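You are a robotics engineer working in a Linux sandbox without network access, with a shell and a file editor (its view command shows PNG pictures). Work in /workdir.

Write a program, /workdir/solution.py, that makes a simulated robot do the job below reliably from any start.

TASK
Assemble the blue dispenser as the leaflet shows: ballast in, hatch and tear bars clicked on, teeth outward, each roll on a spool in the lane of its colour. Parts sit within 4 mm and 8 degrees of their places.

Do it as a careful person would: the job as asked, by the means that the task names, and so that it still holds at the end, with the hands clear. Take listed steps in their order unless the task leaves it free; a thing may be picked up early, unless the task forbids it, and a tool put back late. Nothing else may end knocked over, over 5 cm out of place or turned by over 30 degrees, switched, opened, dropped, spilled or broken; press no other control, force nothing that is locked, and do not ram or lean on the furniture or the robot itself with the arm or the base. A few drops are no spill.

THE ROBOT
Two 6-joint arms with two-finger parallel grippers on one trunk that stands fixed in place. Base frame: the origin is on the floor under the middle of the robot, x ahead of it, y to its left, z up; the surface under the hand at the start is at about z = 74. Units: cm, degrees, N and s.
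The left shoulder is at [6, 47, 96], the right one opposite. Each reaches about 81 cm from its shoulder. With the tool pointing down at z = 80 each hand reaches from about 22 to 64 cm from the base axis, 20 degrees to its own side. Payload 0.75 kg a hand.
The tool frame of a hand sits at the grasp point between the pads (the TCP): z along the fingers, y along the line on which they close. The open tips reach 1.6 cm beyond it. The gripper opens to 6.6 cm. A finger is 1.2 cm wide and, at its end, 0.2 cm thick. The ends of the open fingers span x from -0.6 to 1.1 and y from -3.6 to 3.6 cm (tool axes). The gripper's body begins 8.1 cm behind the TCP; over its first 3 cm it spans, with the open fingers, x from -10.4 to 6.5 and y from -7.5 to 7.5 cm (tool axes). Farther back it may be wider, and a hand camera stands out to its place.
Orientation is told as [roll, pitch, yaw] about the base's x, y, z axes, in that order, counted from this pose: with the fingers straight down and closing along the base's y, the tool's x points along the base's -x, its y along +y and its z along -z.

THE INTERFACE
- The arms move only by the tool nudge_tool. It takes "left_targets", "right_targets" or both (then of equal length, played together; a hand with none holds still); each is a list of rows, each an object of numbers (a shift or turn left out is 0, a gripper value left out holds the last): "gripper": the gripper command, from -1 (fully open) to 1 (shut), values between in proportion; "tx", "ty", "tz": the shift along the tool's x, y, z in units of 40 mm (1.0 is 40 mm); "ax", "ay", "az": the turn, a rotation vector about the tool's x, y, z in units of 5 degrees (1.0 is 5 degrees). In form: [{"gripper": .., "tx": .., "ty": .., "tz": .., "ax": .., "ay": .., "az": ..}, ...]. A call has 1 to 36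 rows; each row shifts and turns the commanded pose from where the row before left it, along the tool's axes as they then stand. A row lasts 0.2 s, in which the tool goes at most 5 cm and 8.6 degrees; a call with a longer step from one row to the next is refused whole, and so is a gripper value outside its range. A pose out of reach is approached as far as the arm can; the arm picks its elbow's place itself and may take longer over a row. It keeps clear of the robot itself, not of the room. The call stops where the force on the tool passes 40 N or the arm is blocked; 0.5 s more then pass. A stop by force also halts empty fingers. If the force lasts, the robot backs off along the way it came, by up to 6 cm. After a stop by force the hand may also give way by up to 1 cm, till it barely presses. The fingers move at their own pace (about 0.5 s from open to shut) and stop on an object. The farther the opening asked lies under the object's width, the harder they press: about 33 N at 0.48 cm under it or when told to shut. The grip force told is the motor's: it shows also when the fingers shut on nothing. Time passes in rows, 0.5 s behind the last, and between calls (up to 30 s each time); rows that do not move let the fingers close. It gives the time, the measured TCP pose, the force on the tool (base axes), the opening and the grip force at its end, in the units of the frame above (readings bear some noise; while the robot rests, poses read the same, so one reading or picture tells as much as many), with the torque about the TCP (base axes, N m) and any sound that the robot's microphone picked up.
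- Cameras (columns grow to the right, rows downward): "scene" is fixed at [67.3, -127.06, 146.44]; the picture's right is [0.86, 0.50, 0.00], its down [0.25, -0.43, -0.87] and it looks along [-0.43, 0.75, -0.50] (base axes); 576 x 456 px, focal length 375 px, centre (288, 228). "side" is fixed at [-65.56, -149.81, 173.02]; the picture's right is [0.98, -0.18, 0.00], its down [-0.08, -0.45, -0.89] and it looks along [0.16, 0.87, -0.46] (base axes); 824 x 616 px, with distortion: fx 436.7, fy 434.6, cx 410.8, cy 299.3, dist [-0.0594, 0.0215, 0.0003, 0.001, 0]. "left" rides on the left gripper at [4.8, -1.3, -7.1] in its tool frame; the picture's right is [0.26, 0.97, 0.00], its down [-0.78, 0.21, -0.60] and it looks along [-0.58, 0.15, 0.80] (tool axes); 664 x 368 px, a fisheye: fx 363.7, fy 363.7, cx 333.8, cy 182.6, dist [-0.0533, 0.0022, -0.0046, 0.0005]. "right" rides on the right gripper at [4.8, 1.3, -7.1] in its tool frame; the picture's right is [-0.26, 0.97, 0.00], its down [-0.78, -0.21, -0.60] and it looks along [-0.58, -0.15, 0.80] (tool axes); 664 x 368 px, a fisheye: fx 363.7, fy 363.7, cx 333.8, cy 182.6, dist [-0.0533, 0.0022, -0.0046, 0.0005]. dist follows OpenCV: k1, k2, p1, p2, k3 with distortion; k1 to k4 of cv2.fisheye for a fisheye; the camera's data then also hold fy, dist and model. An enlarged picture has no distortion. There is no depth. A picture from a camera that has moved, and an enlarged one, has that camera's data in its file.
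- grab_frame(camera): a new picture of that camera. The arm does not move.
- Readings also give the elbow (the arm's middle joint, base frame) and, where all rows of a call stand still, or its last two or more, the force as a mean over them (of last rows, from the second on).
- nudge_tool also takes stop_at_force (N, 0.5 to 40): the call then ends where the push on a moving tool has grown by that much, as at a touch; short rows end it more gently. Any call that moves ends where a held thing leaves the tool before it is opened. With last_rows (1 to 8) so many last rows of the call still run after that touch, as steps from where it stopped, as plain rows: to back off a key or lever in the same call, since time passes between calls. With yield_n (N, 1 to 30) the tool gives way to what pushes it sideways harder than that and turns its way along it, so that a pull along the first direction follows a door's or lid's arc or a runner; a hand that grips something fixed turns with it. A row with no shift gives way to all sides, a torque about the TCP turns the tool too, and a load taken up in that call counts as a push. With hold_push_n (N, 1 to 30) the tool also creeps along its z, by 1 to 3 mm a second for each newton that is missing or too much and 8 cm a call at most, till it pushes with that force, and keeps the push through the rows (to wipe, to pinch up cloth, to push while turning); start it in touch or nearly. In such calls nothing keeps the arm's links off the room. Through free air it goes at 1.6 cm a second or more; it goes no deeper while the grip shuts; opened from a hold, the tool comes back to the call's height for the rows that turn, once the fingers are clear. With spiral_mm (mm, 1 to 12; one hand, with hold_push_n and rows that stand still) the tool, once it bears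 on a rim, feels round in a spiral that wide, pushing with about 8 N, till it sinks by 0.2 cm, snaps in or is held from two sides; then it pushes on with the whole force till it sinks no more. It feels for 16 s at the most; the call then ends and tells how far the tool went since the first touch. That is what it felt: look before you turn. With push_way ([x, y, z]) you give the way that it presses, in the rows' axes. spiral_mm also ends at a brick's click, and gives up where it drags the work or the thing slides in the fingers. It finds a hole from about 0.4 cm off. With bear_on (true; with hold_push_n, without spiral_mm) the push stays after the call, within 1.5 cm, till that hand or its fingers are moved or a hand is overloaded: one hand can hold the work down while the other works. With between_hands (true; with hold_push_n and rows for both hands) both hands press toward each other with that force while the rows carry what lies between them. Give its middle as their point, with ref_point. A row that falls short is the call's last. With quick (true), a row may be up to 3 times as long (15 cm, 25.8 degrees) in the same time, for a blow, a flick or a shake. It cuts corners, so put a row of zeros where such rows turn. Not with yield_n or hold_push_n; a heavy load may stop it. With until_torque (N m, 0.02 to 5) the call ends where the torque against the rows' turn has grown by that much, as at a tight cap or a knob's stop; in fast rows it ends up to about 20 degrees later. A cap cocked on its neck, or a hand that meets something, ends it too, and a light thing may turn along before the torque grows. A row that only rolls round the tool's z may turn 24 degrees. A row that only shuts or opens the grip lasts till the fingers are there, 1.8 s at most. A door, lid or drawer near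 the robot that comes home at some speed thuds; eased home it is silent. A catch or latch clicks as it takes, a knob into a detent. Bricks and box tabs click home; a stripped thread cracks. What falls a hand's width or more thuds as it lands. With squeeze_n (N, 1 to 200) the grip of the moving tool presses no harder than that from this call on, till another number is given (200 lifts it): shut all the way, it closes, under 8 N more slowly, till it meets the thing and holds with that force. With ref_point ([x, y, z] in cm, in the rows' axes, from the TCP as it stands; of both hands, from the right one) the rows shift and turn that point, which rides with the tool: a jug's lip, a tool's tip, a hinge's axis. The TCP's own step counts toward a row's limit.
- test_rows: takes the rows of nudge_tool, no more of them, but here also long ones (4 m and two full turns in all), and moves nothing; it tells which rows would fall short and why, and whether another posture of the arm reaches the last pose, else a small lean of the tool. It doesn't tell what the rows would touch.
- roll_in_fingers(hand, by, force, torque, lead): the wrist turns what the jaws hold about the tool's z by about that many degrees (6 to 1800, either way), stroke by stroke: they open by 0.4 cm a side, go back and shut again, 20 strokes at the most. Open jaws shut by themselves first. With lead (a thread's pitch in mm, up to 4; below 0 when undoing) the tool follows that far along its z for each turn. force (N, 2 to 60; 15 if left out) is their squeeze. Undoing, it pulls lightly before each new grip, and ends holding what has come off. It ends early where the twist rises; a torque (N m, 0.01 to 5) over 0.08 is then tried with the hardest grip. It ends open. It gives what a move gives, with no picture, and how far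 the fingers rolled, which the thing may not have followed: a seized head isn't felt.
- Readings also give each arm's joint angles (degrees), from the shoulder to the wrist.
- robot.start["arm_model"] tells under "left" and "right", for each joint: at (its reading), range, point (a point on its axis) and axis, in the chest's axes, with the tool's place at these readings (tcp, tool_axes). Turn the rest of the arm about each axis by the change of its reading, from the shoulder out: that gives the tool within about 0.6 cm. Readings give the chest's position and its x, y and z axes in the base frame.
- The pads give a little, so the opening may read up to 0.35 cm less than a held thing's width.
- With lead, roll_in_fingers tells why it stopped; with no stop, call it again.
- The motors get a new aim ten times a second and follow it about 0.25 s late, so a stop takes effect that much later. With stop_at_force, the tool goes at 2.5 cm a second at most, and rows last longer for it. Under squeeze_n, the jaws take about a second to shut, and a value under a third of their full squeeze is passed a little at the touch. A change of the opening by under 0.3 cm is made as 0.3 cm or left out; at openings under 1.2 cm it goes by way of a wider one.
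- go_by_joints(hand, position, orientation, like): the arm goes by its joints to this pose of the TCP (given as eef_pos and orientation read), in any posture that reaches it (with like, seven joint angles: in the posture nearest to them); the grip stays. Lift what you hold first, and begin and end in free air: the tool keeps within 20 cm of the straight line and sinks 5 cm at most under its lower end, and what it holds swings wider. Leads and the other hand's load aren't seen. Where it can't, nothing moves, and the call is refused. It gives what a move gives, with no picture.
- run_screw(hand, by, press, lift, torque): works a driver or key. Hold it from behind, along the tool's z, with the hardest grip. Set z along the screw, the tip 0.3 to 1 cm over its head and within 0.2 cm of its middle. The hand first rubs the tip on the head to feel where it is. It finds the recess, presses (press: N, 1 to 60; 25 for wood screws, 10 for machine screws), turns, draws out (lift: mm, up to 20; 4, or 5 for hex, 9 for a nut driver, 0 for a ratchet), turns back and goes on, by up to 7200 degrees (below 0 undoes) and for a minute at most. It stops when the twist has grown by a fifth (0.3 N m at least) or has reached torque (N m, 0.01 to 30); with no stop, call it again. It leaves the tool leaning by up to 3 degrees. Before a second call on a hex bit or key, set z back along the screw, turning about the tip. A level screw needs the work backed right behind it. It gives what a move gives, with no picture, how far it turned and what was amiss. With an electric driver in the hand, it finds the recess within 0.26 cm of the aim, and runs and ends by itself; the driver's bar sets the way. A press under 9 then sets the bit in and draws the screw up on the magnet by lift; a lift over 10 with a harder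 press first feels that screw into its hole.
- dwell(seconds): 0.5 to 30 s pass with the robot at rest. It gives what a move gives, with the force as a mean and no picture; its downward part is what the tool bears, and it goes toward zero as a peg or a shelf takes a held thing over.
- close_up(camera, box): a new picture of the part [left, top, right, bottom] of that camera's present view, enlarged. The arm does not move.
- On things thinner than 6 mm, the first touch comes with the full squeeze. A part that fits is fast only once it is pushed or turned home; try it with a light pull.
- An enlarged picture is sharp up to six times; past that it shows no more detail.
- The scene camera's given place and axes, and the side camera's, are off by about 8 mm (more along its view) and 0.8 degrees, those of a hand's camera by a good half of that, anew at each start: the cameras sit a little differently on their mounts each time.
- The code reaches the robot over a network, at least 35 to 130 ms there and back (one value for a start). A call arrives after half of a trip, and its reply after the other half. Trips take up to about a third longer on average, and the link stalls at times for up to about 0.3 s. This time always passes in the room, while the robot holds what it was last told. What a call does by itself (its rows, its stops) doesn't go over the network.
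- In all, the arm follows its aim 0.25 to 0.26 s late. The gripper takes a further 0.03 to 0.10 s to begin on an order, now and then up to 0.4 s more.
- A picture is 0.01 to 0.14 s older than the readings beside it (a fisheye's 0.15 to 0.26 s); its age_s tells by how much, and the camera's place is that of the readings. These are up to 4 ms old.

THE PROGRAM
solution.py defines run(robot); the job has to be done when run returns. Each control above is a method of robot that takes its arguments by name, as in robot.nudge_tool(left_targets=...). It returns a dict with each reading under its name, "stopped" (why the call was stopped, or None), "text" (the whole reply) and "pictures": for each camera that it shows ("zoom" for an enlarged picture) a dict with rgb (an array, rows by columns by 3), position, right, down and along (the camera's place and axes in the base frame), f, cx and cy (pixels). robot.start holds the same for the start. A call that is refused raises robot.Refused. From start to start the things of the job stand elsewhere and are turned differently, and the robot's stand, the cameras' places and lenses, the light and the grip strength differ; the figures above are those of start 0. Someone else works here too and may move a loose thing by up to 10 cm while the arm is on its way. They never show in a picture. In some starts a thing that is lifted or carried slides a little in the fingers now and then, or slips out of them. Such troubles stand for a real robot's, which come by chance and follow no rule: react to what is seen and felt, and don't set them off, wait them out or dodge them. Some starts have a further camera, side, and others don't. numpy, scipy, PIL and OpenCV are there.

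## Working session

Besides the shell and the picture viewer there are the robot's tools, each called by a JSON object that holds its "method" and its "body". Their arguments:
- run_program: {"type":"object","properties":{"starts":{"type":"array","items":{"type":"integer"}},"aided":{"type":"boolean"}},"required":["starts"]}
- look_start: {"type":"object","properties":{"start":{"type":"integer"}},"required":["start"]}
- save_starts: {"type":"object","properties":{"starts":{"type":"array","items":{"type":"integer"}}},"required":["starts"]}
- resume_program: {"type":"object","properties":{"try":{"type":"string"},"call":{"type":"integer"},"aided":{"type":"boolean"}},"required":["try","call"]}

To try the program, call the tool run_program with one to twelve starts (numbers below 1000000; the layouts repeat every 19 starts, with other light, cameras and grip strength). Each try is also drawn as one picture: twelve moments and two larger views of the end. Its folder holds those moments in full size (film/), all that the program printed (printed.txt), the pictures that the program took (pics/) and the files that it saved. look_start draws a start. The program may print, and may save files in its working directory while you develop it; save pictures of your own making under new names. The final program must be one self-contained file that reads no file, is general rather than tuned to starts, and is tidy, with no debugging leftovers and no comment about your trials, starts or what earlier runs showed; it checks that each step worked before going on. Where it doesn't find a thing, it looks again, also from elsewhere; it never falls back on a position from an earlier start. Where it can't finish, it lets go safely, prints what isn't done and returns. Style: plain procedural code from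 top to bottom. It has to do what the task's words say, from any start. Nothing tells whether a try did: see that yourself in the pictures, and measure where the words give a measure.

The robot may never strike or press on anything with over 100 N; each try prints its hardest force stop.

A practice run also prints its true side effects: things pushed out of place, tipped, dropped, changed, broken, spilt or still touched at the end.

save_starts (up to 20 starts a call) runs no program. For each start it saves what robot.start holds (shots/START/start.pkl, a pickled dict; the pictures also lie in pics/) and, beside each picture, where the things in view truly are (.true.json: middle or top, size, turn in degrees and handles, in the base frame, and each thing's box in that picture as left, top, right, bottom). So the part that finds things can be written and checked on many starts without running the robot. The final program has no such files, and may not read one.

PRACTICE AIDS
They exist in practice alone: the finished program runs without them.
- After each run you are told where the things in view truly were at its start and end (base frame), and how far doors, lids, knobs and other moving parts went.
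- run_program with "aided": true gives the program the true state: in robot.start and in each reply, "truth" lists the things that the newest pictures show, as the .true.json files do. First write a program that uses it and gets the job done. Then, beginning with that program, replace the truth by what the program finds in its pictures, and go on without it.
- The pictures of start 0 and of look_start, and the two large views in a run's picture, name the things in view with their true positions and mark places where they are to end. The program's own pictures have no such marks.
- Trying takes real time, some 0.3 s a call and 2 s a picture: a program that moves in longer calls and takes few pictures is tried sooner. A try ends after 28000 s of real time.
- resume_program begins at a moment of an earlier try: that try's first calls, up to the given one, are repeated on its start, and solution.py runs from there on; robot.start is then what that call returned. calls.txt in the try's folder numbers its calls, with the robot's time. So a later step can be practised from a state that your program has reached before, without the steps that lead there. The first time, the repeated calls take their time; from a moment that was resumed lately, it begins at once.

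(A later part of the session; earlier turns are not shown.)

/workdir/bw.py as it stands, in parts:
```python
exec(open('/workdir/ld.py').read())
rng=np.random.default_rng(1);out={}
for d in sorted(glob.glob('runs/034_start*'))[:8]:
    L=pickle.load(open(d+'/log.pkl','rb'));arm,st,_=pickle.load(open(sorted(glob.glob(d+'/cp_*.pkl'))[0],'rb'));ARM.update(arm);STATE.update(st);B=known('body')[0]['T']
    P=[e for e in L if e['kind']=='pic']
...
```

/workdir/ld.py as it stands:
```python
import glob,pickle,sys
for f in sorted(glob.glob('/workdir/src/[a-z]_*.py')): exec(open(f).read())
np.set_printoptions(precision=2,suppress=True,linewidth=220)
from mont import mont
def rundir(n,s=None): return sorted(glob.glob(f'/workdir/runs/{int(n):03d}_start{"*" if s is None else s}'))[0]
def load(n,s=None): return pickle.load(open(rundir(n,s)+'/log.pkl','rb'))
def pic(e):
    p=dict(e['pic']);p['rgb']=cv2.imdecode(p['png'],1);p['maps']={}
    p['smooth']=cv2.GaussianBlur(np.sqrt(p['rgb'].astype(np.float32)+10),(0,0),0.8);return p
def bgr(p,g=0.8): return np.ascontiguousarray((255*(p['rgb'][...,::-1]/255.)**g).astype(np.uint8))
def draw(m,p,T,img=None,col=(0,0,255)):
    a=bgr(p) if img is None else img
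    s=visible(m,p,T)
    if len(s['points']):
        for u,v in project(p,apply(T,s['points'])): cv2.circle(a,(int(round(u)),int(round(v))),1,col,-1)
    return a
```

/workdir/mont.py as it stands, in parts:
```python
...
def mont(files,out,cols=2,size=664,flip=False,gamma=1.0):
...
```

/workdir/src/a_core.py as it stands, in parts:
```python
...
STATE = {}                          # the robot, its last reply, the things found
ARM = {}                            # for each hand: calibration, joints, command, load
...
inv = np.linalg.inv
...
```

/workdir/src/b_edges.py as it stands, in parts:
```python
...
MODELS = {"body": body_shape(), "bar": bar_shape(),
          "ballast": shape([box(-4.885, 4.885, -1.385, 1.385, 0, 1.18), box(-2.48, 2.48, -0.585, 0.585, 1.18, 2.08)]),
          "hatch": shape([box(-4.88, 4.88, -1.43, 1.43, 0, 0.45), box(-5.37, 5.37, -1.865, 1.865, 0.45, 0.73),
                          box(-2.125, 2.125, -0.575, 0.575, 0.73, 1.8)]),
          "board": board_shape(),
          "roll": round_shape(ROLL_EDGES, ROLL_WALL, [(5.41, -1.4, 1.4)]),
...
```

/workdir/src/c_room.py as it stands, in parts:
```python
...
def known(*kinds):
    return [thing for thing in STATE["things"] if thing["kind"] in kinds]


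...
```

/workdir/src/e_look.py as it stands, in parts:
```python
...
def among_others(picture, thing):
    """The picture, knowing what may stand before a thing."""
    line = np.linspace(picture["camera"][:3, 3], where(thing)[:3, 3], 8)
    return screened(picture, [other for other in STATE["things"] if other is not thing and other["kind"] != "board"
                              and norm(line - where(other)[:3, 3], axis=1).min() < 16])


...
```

{"method": "run_program", "body": {"starts": [123,112,29,31,32,34], "aided": true}}

```text
start 123: the program ran to its end; ended at 1048 s after 458 calls; force stops 0; side effects: none; picture: runs/037_start123/film.png
truly, at the start (base frame, cm): blue dispenser body middle [42.9, -0.1, 78.6], turned -83.0 degrees; axle spool middle [28.9, 14.5, 76.7], turned 93.0 degrees; cream stay tape roll middle [51.9, -40.3, 75.5], turned 179.0 degrees; axle spool middle [38.9, 15.1, 76.7], turned 93.0 degrees; purple stay tape roll middle [55.8, 32.3, 75.5], turned 149.0 degrees; axle spool middle [48.9, 15.7, 76.7], turned 93.0 degrees; red stay tape roll middle [29.7, 26.0, 75.5], turned -84.0 degrees; iron ballast weight middle [34.5, -32.2, 75.0], turned -164.0 degrees; steel tear bar middle [60.6, -16.8, 74.5], turned 140.0 degrees; steel tear bar middle [59.7, -7.8, 74.5], turned -27.0 degrees; steel tear bar middle [41.8, -23.7, 74.5], turned 71.0 degrees; black ballast hatch middle [48.6, -19.7, 74.9], turned 105.0 degrees; spool board middle [38.9, 15.1, 74.6], turned -87.0 degrees
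truly, at the end (base frame, cm): blue dispenser body middle [42.9, -0.2, 78.6], turned -83.0 degrees; axle spool middle [45.9, 5.7, 81.2], turned -173.0 degrees; cream stay tape roll middle [45.8, 5.7, 81.0], turned -173.0 degrees; axle spool middle [46.6, 0.3, 81.2], turned 7.0 degrees; purple stay tape roll middle [46.5, 0.3, 81.0], turned 7.0 degrees; axle spool middle [47.3, -5.2, 81.2], turned -173.0 degrees; red stay tape roll middle [47.3, -5.2, 81.0], turned -173.0 degrees; iron ballast weight middle [37.5, -0.9, 76.4], turned -83.0 degrees; steel tear bar middle [34.0, -7.0, 81.8], turned -82.0 degrees; steel tear bar middle [32.5, 4.1, 81.8], turned -82.0 degrees; steel tear bar middle [33.2, -1.5, 81.8], turned -83.0 degrees; black ballast hatch middle [37.6, -0.9, 78.5], turned 98.0 degrees; long partition middle [42.3, -62.7, 76.8], turned -84.0 degrees; long partition middle [46.8, -62.2, 76.8], turned -84.0 degrees; spool board middle [38.6, 15.1, 74.6], turned -87.0 degrees; short partition middle [51.3, -61.7, 76.8], turned -84.0 degrees
Looking again, as the bar is not where it was.
seated 8 calls 458 real 1925

start 112: the program ran to its end; ended at 1196 s after 528 calls; force stops 0; side effects: none; picture: runs/037_start112/film.png
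truly, at the start (base frame, cm): blue dispenser body middle [44.4, -8.2, 78.6], turned 67.0 degrees; axle spool middle [34.3, 14.1, 76.7], turned 90.0 degrees; cream stay tape roll middle [34.6, -39.5, 75.5], turned 87.0 degrees; axle spool middle [44.3, 14.2, 76.7], turned 90.0 degrees; purple stay tape roll middle [60.9, 27.6, 75.5], turned 112.0 degrees; axle spool middle [54.3, 14.2, 76.7], turned 90.0 degrees; red stay tape roll middle [42.4, 29.7, 75.5], turned -128.0 degrees; iron ballast weight middle [69.4, -28.9, 75.0], turned -36.0 degrees; steel tear bar middle [39.1, -25.7, 74.5], turned 39.0 degrees; steel tear bar middle [52.3, -33.4, 74.5], turned 162.0 degrees; steel tear bar middle [44.2, -39.8, 74.5], turned -169.0 degrees; black ballast hatch middle [63.8, 7.0, 74.9], turned -115.0 degrees; spool board middle [44.3, 14.2, 74.6], turned -90.0 degrees
truly, at the end (base frame, cm): blue dispenser body middle [44.3, -8.2, 78.6], turned 66.0 degrees; axle spool middle [38.7, -11.8, 81.2], turned -24.0 degrees; cream stay tape roll middle [38.7, -11.8, 81.1], turned 156.0 degrees; axle spool middle [41.0, -6.6, 81.2], turned -24.0 degrees; purple stay tape roll middle [41.0, -6.6, 81.1], turned -23.0 degrees; axle spool middle [43.1, -1.7, 81.2], turned -24.0 degrees; red stay tape roll middle [43.1, -1.7, 81.1], turned -23.0 degrees; iron ballast weight middle [49.3, -10.3, 76.4], turned -114.0 degrees; steel tear bar middle [51.0, -17.3, 81.8], turned 66.0 degrees; steel tear bar middle [55.5, -7.0, 81.8], turned 67.0 degrees; steel tear bar middle [53.3, -12.1, 81.8], turned 67.0 degrees; black ballast hatch middle [49.2, -10.4, 78.5], turned -114.0 degrees; long partition middle [38.0, -63.9, 76.8], turned -92.0 degrees; long partition middle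 [42.5, -64.1, 76.8], turned -92.0 degrees; short partition middle [47.0, -64.3, 76.8], turned -92.0 degrees; slotted partition stand middle [47.0, -64.3, 75.0], turned -92.0 degrees
seated 8 calls 528 real 2082

start 29: the program ran to its end; ended at 1342 s after 591 calls; force stops 0; side effects: none; picture: runs/037_start29/film.png
truly, at the start (base frame, cm): blue dispenser body middle [53.5, 0.6, 78.6], turned 4.0 degrees; axle spool middle [32.9, 19.5, 76.7], turned 88.0 degrees; cream stay tape roll middle [54.7, -34.8, 75.5], turned -169.0 degrees; axle spool middle [31.4, 4.6, 76.2], turned 117.0 degrees; purple stay tape roll middle [50.8, 30.8, 75.5], turned -87.0 degrees; axle spool middle [52.9, 19.0, 76.7], turned 88.0 degrees; red stay tape roll middle [35.7, 34.2, 75.5], turned 121.0 degrees; iron ballast weight middle [35.1, -23.4, 75.0], turned -86.0 degrees; steel tear bar middle [45.9, -16.4, 74.5], turned 89.0 degrees; steel tear bar middle [33.8, -39.0, 74.5], turned -71.0 degrees; steel tear bar middle [27.8, -26.8, 74.5], turned -1.0 degrees; black ballast hatch middle [36.2, -13.0, 74.9], turned 9.0 degrees; spool board middle [42.9, 19.2, 74.6], turned -92.0 degrees
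truly, at the end (base frame, cm): blue dispenser body middle [53.4, 0.5, 78.6], turned 4.0 degrees; axle spool middle [47.7, 3.8, 81.2], turned -86.0 degrees; cream stay tape roll middle [47.8, 3.8, 81.0], turned 94.0 degrees; axle spool middle [58.8, 4.6, 81.2], turned 94.0 degrees; purple stay tape roll middle [53.3, 4.3, 81.1], turned -87.0 degrees; axle spool middle [53.3, 4.3, 81.2], turned 94.0 degrees; red stay tape roll middle [58.7, 4.6, 81.0], turned -86.0 degrees; iron ballast weight middle [53.9, -4.9, 76.4], turned -176.0 degrees; steel tear bar middle [59.6, -8.9, 81.8], turned 4.0 degrees; steel tear bar middle [54.0, -9.2, 81.8], turned 3.0 degrees; steel tear bar middle [48.4, -9.6, 81.8], turned 4.0 degrees; black ballast hatch middle [53.8, -4.8, 78.5], turned 4.0 degrees; long partition middle [35.6, -61.2, 76.8], turned -89.0 degrees; long partition middle [40.1, -61.1, 76.8], turned -89.0 degrees; short partition middle [44.6, -61.1, 76.8], turned -89.0 degrees; slotted partition stand middle [44.6, -61.1, 75.0], turned -89.0 degrees
Looking again, as the body is not where it was.
Looking again, as the roll is not where it was.
seated 8 calls 591 real 2281

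start 31: the program ran to its end; ended at 1866 s after 853 calls; force stops 0; side effects: none; picture: runs/037_start31/film.png
truly, at the start (base frame, cm): blue dispenser body middle [49.9, -14.9, 78.6], turned -101.0 degrees; axle spool middle [38.1, 3.0, 76.7], turned 101.0 degrees; cream stay tape roll middle [64.9, -47.4, 75.5], turned -23.0 degrees; axle spool middle [34.8, -31.1, 76.2], turned -89.0 degrees; purple stay tape roll middle [66.3, 21.9, 75.5], turned 53.0 degrees; axle spool middle [57.7, 6.9, 76.7], turned 101.0 degrees; red stay tape roll middle [45.0, 19.4, 75.5], turned -7.0 degrees; iron ballast weight middle [50.1, -34.7, 75.0], turned -15.0 degrees; steel tear bar middle [47.4, -41.6, 74.5], turned -50.0 degrees; steel tear bar middle [32.2, -4.5, 74.5], turned 19.0 degrees; steel tear bar middle [33.9, -52.1, 74.5], turned -159.0 degrees; black ballast hatch middle [68.9, -19.0, 74.9], turned 71.0 degrees; spool board middle [47.9, 5.0, 74.6], turned -79.0 degrees
truly, at the end (base frame, cm): blue dispenser body middle [49.7, -14.8, 78.6], turned -101.0 degrees; axle spool middle [54.5, -9.8, 81.2], turned -10.0 degrees; cream stay tape roll middle [54.5, -9.8, 81.1], turned 170.0 degrees; axle spool middle [52.4, -20.9, 81.2], turned 169.0 degrees; purple stay tape roll middle [53.4, -15.6, 81.1], turned 169.0 degrees; axle spool middle [53.4, -15.5, 81.2], turned -11.0 degrees; red stay tape roll middle [52.4, -20.8, 81.1], turned -11.0 degrees; iron ballast weight middle [44.5, -13.7, 76.4], turned 79.0 degrees; steel tear bar middle [40.2, -13.0, 81.8], turned -100.0 degrees; steel tear bar middle [39.1, -18.5, 81.8], turned -101.0 degrees; steel tear bar middle [41.2, -7.5, 81.8], turned -101.0 degrees; black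 ballast hatch middle [44.5, -13.8, 78.5], turned -100.0 degrees; long partition middle [38.0, -71.8, 76.8], turned -93.0 degrees; long partition middle [42.5, -72.0, 76.8], turned -93.0 degrees; short partition middle [47.0, -72.3, 76.8], turned -93.0 degrees; slotted partition stand middle [47.0, -72.3, 75.0], turned -93.0 degrees
Looking again, as the body is not where it was.
Looking again, as the bar is not where it was.
Looking again, as the spool does not go into the board.
seated 8 calls 853 real 3188

start 32: the program ran to its end; ended at 1331 s after 617 calls; force stops 0; side effects: none; picture: runs/037_start32/film.png
truly, at the start (base frame, cm): blue dispenser body middle [47.5, -0.7, 78.6], turned -11.0 degrees; axle spool middle [41.8, 18.0, 76.7], turned 83.0 degrees; cream stay tape roll middle [54.0, -32.4, 75.5], turned 77.0 degrees; axle spool middle [51.7, 16.7, 76.7], turned 83.0 degrees; purple stay tape roll middle [67.1, 29.1, 75.5], turned -161.0 degrees; axle spool middle [61.6, 15.4, 76.7], turned 83.0 degrees; red stay tape roll middle [50.1, 30.4, 75.5], turned -107.0 degrees; iron ballast weight middle [33.4, -6.4, 75.0], turned 76.0 degrees; steel tear bar middle [44.8, -35.9, 74.5], turned -97.0 degrees; steel tear bar middle [64.5, -34.7, 74.5], turned -51.0 degrees; steel tear bar middle [62.5, -42.5, 74.5], turned 93.0 degrees; black ballast hatch middle [39.1, -19.3, 74.9], turned -51.0 degrees; spool board middle [51.7, 16.7, 74.6], turned -97.0 degrees
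truly, at the end (base frame, cm): blue dispenser body middle [52.4, -5.1, 78.6], turned -12.0 degrees; axle spool middle [47.7, -0.3, 81.2], turned 78.0 degrees; cream stay tape roll middle [47.7, -0.3, 81.0], turned -102.0 degrees; axle spool middle [53.1, -1.4, 81.2], turned 78.0 degrees; purple stay tape roll middle [53.1, -1.4, 81.1], turned 78.0 degrees; axle spool middle [58.9, -2.6, 81.2], turned -102.0 degrees; red stay tape roll middle [58.9, -2.5, 81.0], turned 79.0 degrees; iron ballast weight middle [51.4, -10.4, 76.4], turned 169.0 degrees; steel tear bar middle [50.5, -14.6, 81.8], turned -12.0 degrees; steel tear bar middle [55.9, -15.8, 81.8], turned -12.0 degrees; steel tear bar middle [45.0, -13.5, 81.8], turned -11.0 degrees; black ballast hatch middle [51.3, -10.3, 78.5], turned -12.0 degrees; long partition middle [28.9, -58.3, 76.8], turned -103.0 degrees; long partition middle [33.2, -59.3, 76.8], turned -103.0 degrees; short partition middle [37.6, -60.4, 76.8], turned -103.0 degrees; slotted partition stand middle [37.6, -60.4, 75.0], turned -103.0 degrees
Looking again, as the body is not where it was.
Looking again, as the body is not where it was.
seated 8 calls 617 real 2301

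start 34: the program ran to its end; ended at 1031 s after 501 calls; force stops 0; side effects: none; picture: runs/037_start34/film.png
truly, at the start (base frame, cm): blue dispenser body middle [42.1, -10.0, 78.6], turned 176.0 degrees; axle spool middle [52.0, 20.3, 76.2], turned 5.0 degrees; cream stay tape roll middle [65.8, -39.2, 75.5], turned 20.0 degrees; axle spool middle [49.2, 6.3, 76.7], turned 89.0 degrees; purple stay tape roll middle [67.3, 23.3, 75.5], turned 44.0 degrees; axle spool middle [59.2, 6.0, 76.7], turned 89.0 degrees; red stay tape roll middle [37.9, 21.9, 75.5], turned 18.0 degrees; iron ballast weight middle [48.5, -53.4, 75.0], turned 86.0 degrees; steel tear bar middle [52.4, -30.5, 74.5], turned -133.0 degrees; steel tear bar middle [35.1, -25.6, 74.5], turned 142.0 degrees; steel tear bar middle [43.5, -44.4, 74.5], turned 175.0 degrees; black ballast hatch middle [58.8, -11.3, 74.9], turned -25.0 degrees; spool board middle [49.2, 6.3, 74.6], turned -91.0 degrees
truly, at the end (base frame, cm): blue dispenser body middle [42.1, -10.0, 78.6], turned 176.0 degrees; axle spool middle [36.1, -13.2, 81.2], turned -95.0 degrees; cream stay tape roll middle [47.2, -14.1, 81.0], turned 86.0 degrees; axle spool middle [47.2, -14.1, 81.2], turned 86.0 degrees; purple stay tape roll middle [41.9, -13.7, 81.0], turned 85.0 degrees; axle spool middle [41.8, -13.7, 81.2], turned 85.0 degrees; red stay tape roll middle [36.2, -13.3, 81.1], turned -95.0 degrees; iron ballast weight middle [42.5, -4.7, 76.4], turned -4.0 degrees; steel tear bar middle [48.5, -0.7, 81.8], turned 176.0 degrees; steel tear bar middle [37.3, 0.2, 81.8], turned 176.0 degrees; steel tear bar middle [42.9, -0.3, 81.8], turned 176.0 degrees; black ballast hatch middle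 [42.5, -4.6, 78.5], turned 175.0 degrees; long partition middle [38.8, -71.8, 76.8], turned -91.0 degrees; long partition middle [43.3, -71.9, 76.8], turned -91.0 degrees; short partition middle [47.8, -72.0, 76.8], turned -91.0 degrees; slotted partition stand middle [47.8, -72.0, 75.0], turned -91.0 degrees
seated 8 calls 501 real 1784
```

```bash
cd /workdir && grep -v "fit \|settle" runs/037_start32/trace.txt | grep -n "FALS\|!!\|find_body\|=====\|set_aside" | cut -c1-150; python3 - <<'E'
import pickle
L=pickle.load(open('/workdir/runs/037_start32/log.pkl','rb'));last=None
for e in L:
    if e['kind']=='pic' and e['truth']:
        b=[t['centre'] for t in e['truth'] if 'body' in t['name']]
        if b and b[0]!=last: last=b[0];print(e['n'],e['tag'],last,e['tool'][:3,3].round())
E
```

```text
2:   0 find_body
3:   5      find_body [47.8 -0.1 74.1]  (5 calls)
5:  67 find_body
6:  71      find_body [47.3 -1.1 74.1] [0.05 0.01] (4 calls)
9:  71 ===== fit_ballast real 261 clock 145.1
15:  81   !! see_seat the body is not where it was
16:  81   !! line_up the body is not where it was
19:  81 set_aside ballast
25: 121 find_body
26: 125      find_body [52.2 -5.4 74.1] [6.49 0.19] (4 calls)
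28: 157 find_body
29: 161      find_body [52.2 -5.4 74.1] [0.03 0.01] (4 calls)
57: 221 ===== fit_hatch real 777 clock 505.8
75: 244 ===== fit_bar real 841 clock 552.0
92: 270 ===== fit_bar real 925 clock 602.9
112: 300 ===== fit_bar real 1028 clock 655.8
131: 338 ===== fit_roll real 1149 clock 724.4
172: 422 ===== fit_roll real 1503 clock 912.3
205: 490 ===== fit_roll real 1808 clock 1069.2
227: 542 FALSIFIED
230: 545   !! peek the body is not where it was
231: 545   !! peek the body is not where it was
232: 545   !! line_up the body is not where it was
236: 567 find_body
237: 571      find_body [52.2 -5.5 74.1] [7.37 0.17] (4 calls)
239: 596 find_body
240: 600      find_body [52.2 -5.5 74.1] [0.06 0.1 ] (4 calls)
3 find_body  [47.5, -0.7, 78.6] [ 45.  -6. 107.]
73 take ballast [52.4, -5.0, 78.6] [33. -6. 80.]
244 confirm  [52.5, -5.0, 78.6] [ 50. -11.  82.]
247 take bar [52.4, -5.1, 78.6] [ 45. -36.  79.]
```

```bash
cd /workdir && grep -n "FALS\|!!\|find_body\|=====\|set_aside\|stand_spool" runs/037_start31/trace.txt | cut -c1-150; n=$(grep -n " stand_spool" runs/037_start31/trace.txt | head -1 | cut -d: -f1); sed -n "$n,+75p" runs/037_start31/trace.txt | cut -c1-170
```

```text
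2:   0 find_body
3:   5      find_body [ 51.4 -15.3  74.1]  (5 calls)
5:  68 find_body
6:  72      find_body [ 49.7 -14.7  74.1] [0.07 0.03] (4 calls)
9:  72 ===== fit_ballast real 273 clock 163.3
35:  98 ===== fit_hatch real 361 clock 236.9
82: 149 ===== fit_bar real 533 clock 342.3
112: 172 ===== fit_bar real 609 clock 383.3
123: 181 FALSIFIED
134: 183   !! see_seat the body is not where it was
135: 183   !! line_up the body is not where it was
138: 183 set_aside bar
144: 222 find_body
145: 226      find_body [ 49.6 -14.8  74.1] [6.94 0.17] (4 calls)
147: 258 find_body
148: 262      find_body [ 49.6 -14.8  74.1] [0.06 0.01] (4 calls)
206: 322 ===== fit_bar real 1129 clock 713.6
219: 325   !! take the bar is not where it was
223: 359 find_body
224: 363      find_body [ 49.5 -14.6  74.1] [0.06 0.08] (4 calls)
269: 395 ===== fit_roll real 1396 clock 885.9
335: 464 ===== fit_roll real 1725 clock 1046.6
400: 531 ===== fit_roll real 1998 clock 1176.5
401: 531 stand_spool spool
481: 698   !! stand_spool the spool does not go into the board
484: 698 set_aside spool
490: 737 find_body
491: 741      find_body [ 49.5 -14.6  74.1] [0.12 0.03] (4 calls)
495: 745 stand_spool spool
 531 stand_spool spool
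 535      fit board   q=0.93 [-0.63  0.25 -0.02 -0.04  0.03  0.85]
 535      fit board   q=0.75 [-2.03 -0.04 -0.03 -0.05  0.04  0.85]
 535      fit board   q=0.93 [-1.61  0.04 -0.02 -0.05  0.04  0.85]
 535      fit board   q=0.93 [ 0.35  0.45 -0.02 -0.03  0.03  0.85]
 535      fit board   q=0.94 [ 1.32  0.66 -0.02 -0.02  0.02  0.85]
 535      plan (1.17 (0.61 right w1.6/t14 11) place 104) (0 calls)
 535 take spool (0.61 right w1.6/t14 11)
 538      fit spool   q=0.71 [ 0.4   0.29 -0.04 -0.1  -0.24  0.  ]
 539      settle 0.09 (0 calls)
 542      seize 1.45 (4 calls)
 544      fit spool   q=0.66 [-0.03  0.01  0.   -0.28  0.05  0.09]
 544      plan (-7.59 (0 right w1.6/t14 None) place 104) (0 calls)
 544 peek spool board [ 0.  10.   2.7] 1.30
 546      fit board   q=0.75 [ 0.04  0.52  0.03 -0.01 -0.01 -0.08]
 548      fit spool   q=0.64 [ 0.    0.01  0.   -0.33 -0.03  0.1 ]
 548      fit spool   q=0.64 [ 0.    0.01  0.   -0.33 -0.03  0.1 ]
 548      fit spool   q=0.64 [  0.     0.01   0.    -0.31 -20.02   0.16]
 548      fit spool   q=0.64 [ 0.    0.01  0.   -0.35 19.97  0.03]
 548      peek [0.07 0.24 3.41] ang 0.5 (4 calls)
 557      settle 0.08 (7 calls)
 558      dip 0.70: [-0.08  0.05  0.99] ang 0.4 (1 calls)
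 559      press 3/10 [-0.11  0.06  0.99] ang 0.5 F [-0.5, -1.2, 7.3] (1 calls)
 570      settle 0.06 (9 calls)
 571      dip 0.65: [-0.12  0.2   0.98] ang 0.3 (1 calls)
 572      press 3/10 [-0.17  0.22  0.97] ang 0.4 F [-1.6, -3.0, 6.2] (1 calls)
 581      settle 0.09 (7 calls)
 583      wiggle [-0.36  0.03  0.92] ang 0.4 (1 calls)
 584      wiggle [-0.37 -0.04  0.93] ang 0.2 (1 calls)
 584      dip 0.38: [-0.37 -0.04  0.93] ang 0.2 (3 calls)
 585      press 3/10 [-0.37 -0.04  0.93] ang 0.2 F [4.9, 7.7, 7.6] (1 calls)
 593      settle 0.03 (6 calls)
 595      wiggle [-0.38 -0.09  0.93] ang 0.5 (1 calls)
 596      wiggle [-0.31 -0.14  0.93] ang 0.2 (1 calls)
 596      dip 0.52: [-0.31 -0.14  0.93] ang 0.2 (3 calls)
 597      press 3/10 [-0.32 -0.14  0.93] ang 0.3 F [-0.3, -2.6, 6.1] (1 calls)
 603      settle 0.08 (4 calls)
 605      wiggle [-0.11  0.01  0.92] ang 0.6 (1 calls)
 606      wiggle [-0.03  0.15  0.89] ang 0.4 (1 calls)
 606      dip 0.55: [-0.03  0.15  0.89] ang 0.4 (3 calls)
 607      press 3/10 [-0.03  0.15  0.89] ang 0.4 F [-5.5, -9.7, 7.1] (1 calls)
 619      settle 0.18 (10 calls)
 620      dip 0.70: [0.   0.01 0.9 ] ang 0.3 (1 calls)
 621      press 3/10 [-0.09  0.02  0.9 ] ang 0.5 F [0.8, -0.2, 7.5] (1 calls)
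 630      settle 0.05 (7 calls)
 632      wiggle [0.03 0.33 0.89] ang 0.4 (1 calls)
 633      wiggle [0.01 0.46 0.9 ] ang 0.4 (1 calls)
 633      dip 0.46: [0.01 0.46 0.9 ] ang 0.4 (3 calls)
 634      press 3/10 [0.01 0.46 0.9 ] ang 0.4 F [3.4, 4.3, 6.2] (1 calls)
 634      plan (-7.57 (0 right w1.6/t14 None) place 104) (0 calls)
 634 peek spool board [ 0.  10.   2.7] 1.30
 636      fit board   q=0.75 [-0.47 -0.1  -0.02 -0.01 -0.06  0.29]
 638      fit spool   q=0.64 [ 0.03  0.01  0.09 -0.28  0.39  0.08]
 638      fit spool   q=0.64 [ 0.03  0.01  0.09 -0.28  0.39  0.07]
 638      fit spool   q=0.64 [  0.03   0.01   0.09  -0.26 -19.6    0.12]
 638      fit spool   q=0.64 [ 0.03  0.01  0.09 -0.29 20.39  0.01]
 638      peek [0.03 0.07 2.85] ang 0.7 (4 calls)
 643      settle 0.04 (3 calls)
 644      dip 0.70: [-0.03 -0.02  0.87] ang 0.1 (1 calls)
 645      press 3/10 [-0.07 -0.01  0.87] ang 0.1 F [0.0, -1.4, 5.9] (1 calls)
 652      settle 0.06 (5 calls)
 653      dip 0.62: [-0.21  0.46  0.86] ang 0.4 (1 calls)
 654      press 3/10 [-0.26  0.47  0.86] ang 0.6 F [2.7, 5.2, 6.7] (1 calls)
 661      settle 0.08 (5 calls)
 662      dip 0.55: [-0.45  0.08  0.85] ang 0.1 (1 calls)
 663      press 3/10 [-0.51  0.11  0.85] ang 0.3 F [2.2, 3.9, 6.6] (1 calls)
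 671      settle 0.06 (6 calls)
 672      dip 0.70: [-0.25 -0.25  0.82] ang 0.2 (1 calls)
 673      press 3/10 [-0.34 -0.25  0.84] ang 0.3 F [-2.2, -3.7, 7.6] (1 calls)
 679      settle 0.05 (4 calls)
 680      dip 0.56: [ 0.08 -0.27  0.83] ang 0.3 (1 calls)
 681      press 3/10 [ 0.02 -0.25  0.82] ang 0.5 F [-1.5, -2.9, 7.4] (1 calls)
 686      settle 0.02 (3 calls)
 687      dip 0.64: [ 0.19 -0.17  0.84] ang 0.3 (1 calls)
 688      press 3/10 [ 0.07 -0.17  0.83] ang 0.5 F [0.2, 0.2, 7.5] (1 calls)
 694      settle 0.02 (4 calls)
```

```bash
cd /workdir && cat > t.py <<'E'
exec(open('/workdir/ld.py').read())
ims=[]
for s in (31,29,34,112):
  L=load(37,s);arm,st,_=pickle.load(open(sorted(glob.glob(rundir(37,s)+'/cp_*.pkl'))[0],'rb'));ARM.update(arm);STATE.update(st)
  for e in L:
    if e['kind']=='pic' and e.get('priors') and e['priors'][0][0]=='board':
        p=pic(e);STATE['things']=[dict(kind=kk,T=T) for kk,T,h in e['things']];b=known('board')[0];p=among_others(p,b)
        Q=[x[2] for x in e['priors']];T=e['fits'][np.argmax(Q)][1];print(s,e['n'],np.array(Q))
        a=draw(MODELS['board'],p,inv(p['camera'])@T);cv2.putText(a,'%d/%d'%(s,e['n']),(5,25),0,.8,(0,255,255),2);ims.append(a)
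mont(ims[:9],'v/a.png',3,600)
E
python3 t.py
```

```text
31 535 [0.93 0.75 0.93 0.93 0.94]
31 546 [0.75]
31 636 [0.75]
31 748 [0.94 0.94 0.95 0.94 0.95]
31 761 [0.78]
29 504 [0.92 0.59 0.92 0.92 0.93]
29 514 [0.76]
34 414 [0.91 0.64 0.88 0.93 0.93]
34 424 [0.77]
112 432 [0.91 0.59 0.91 0.91 0.91]
112 443 [0.7]
```

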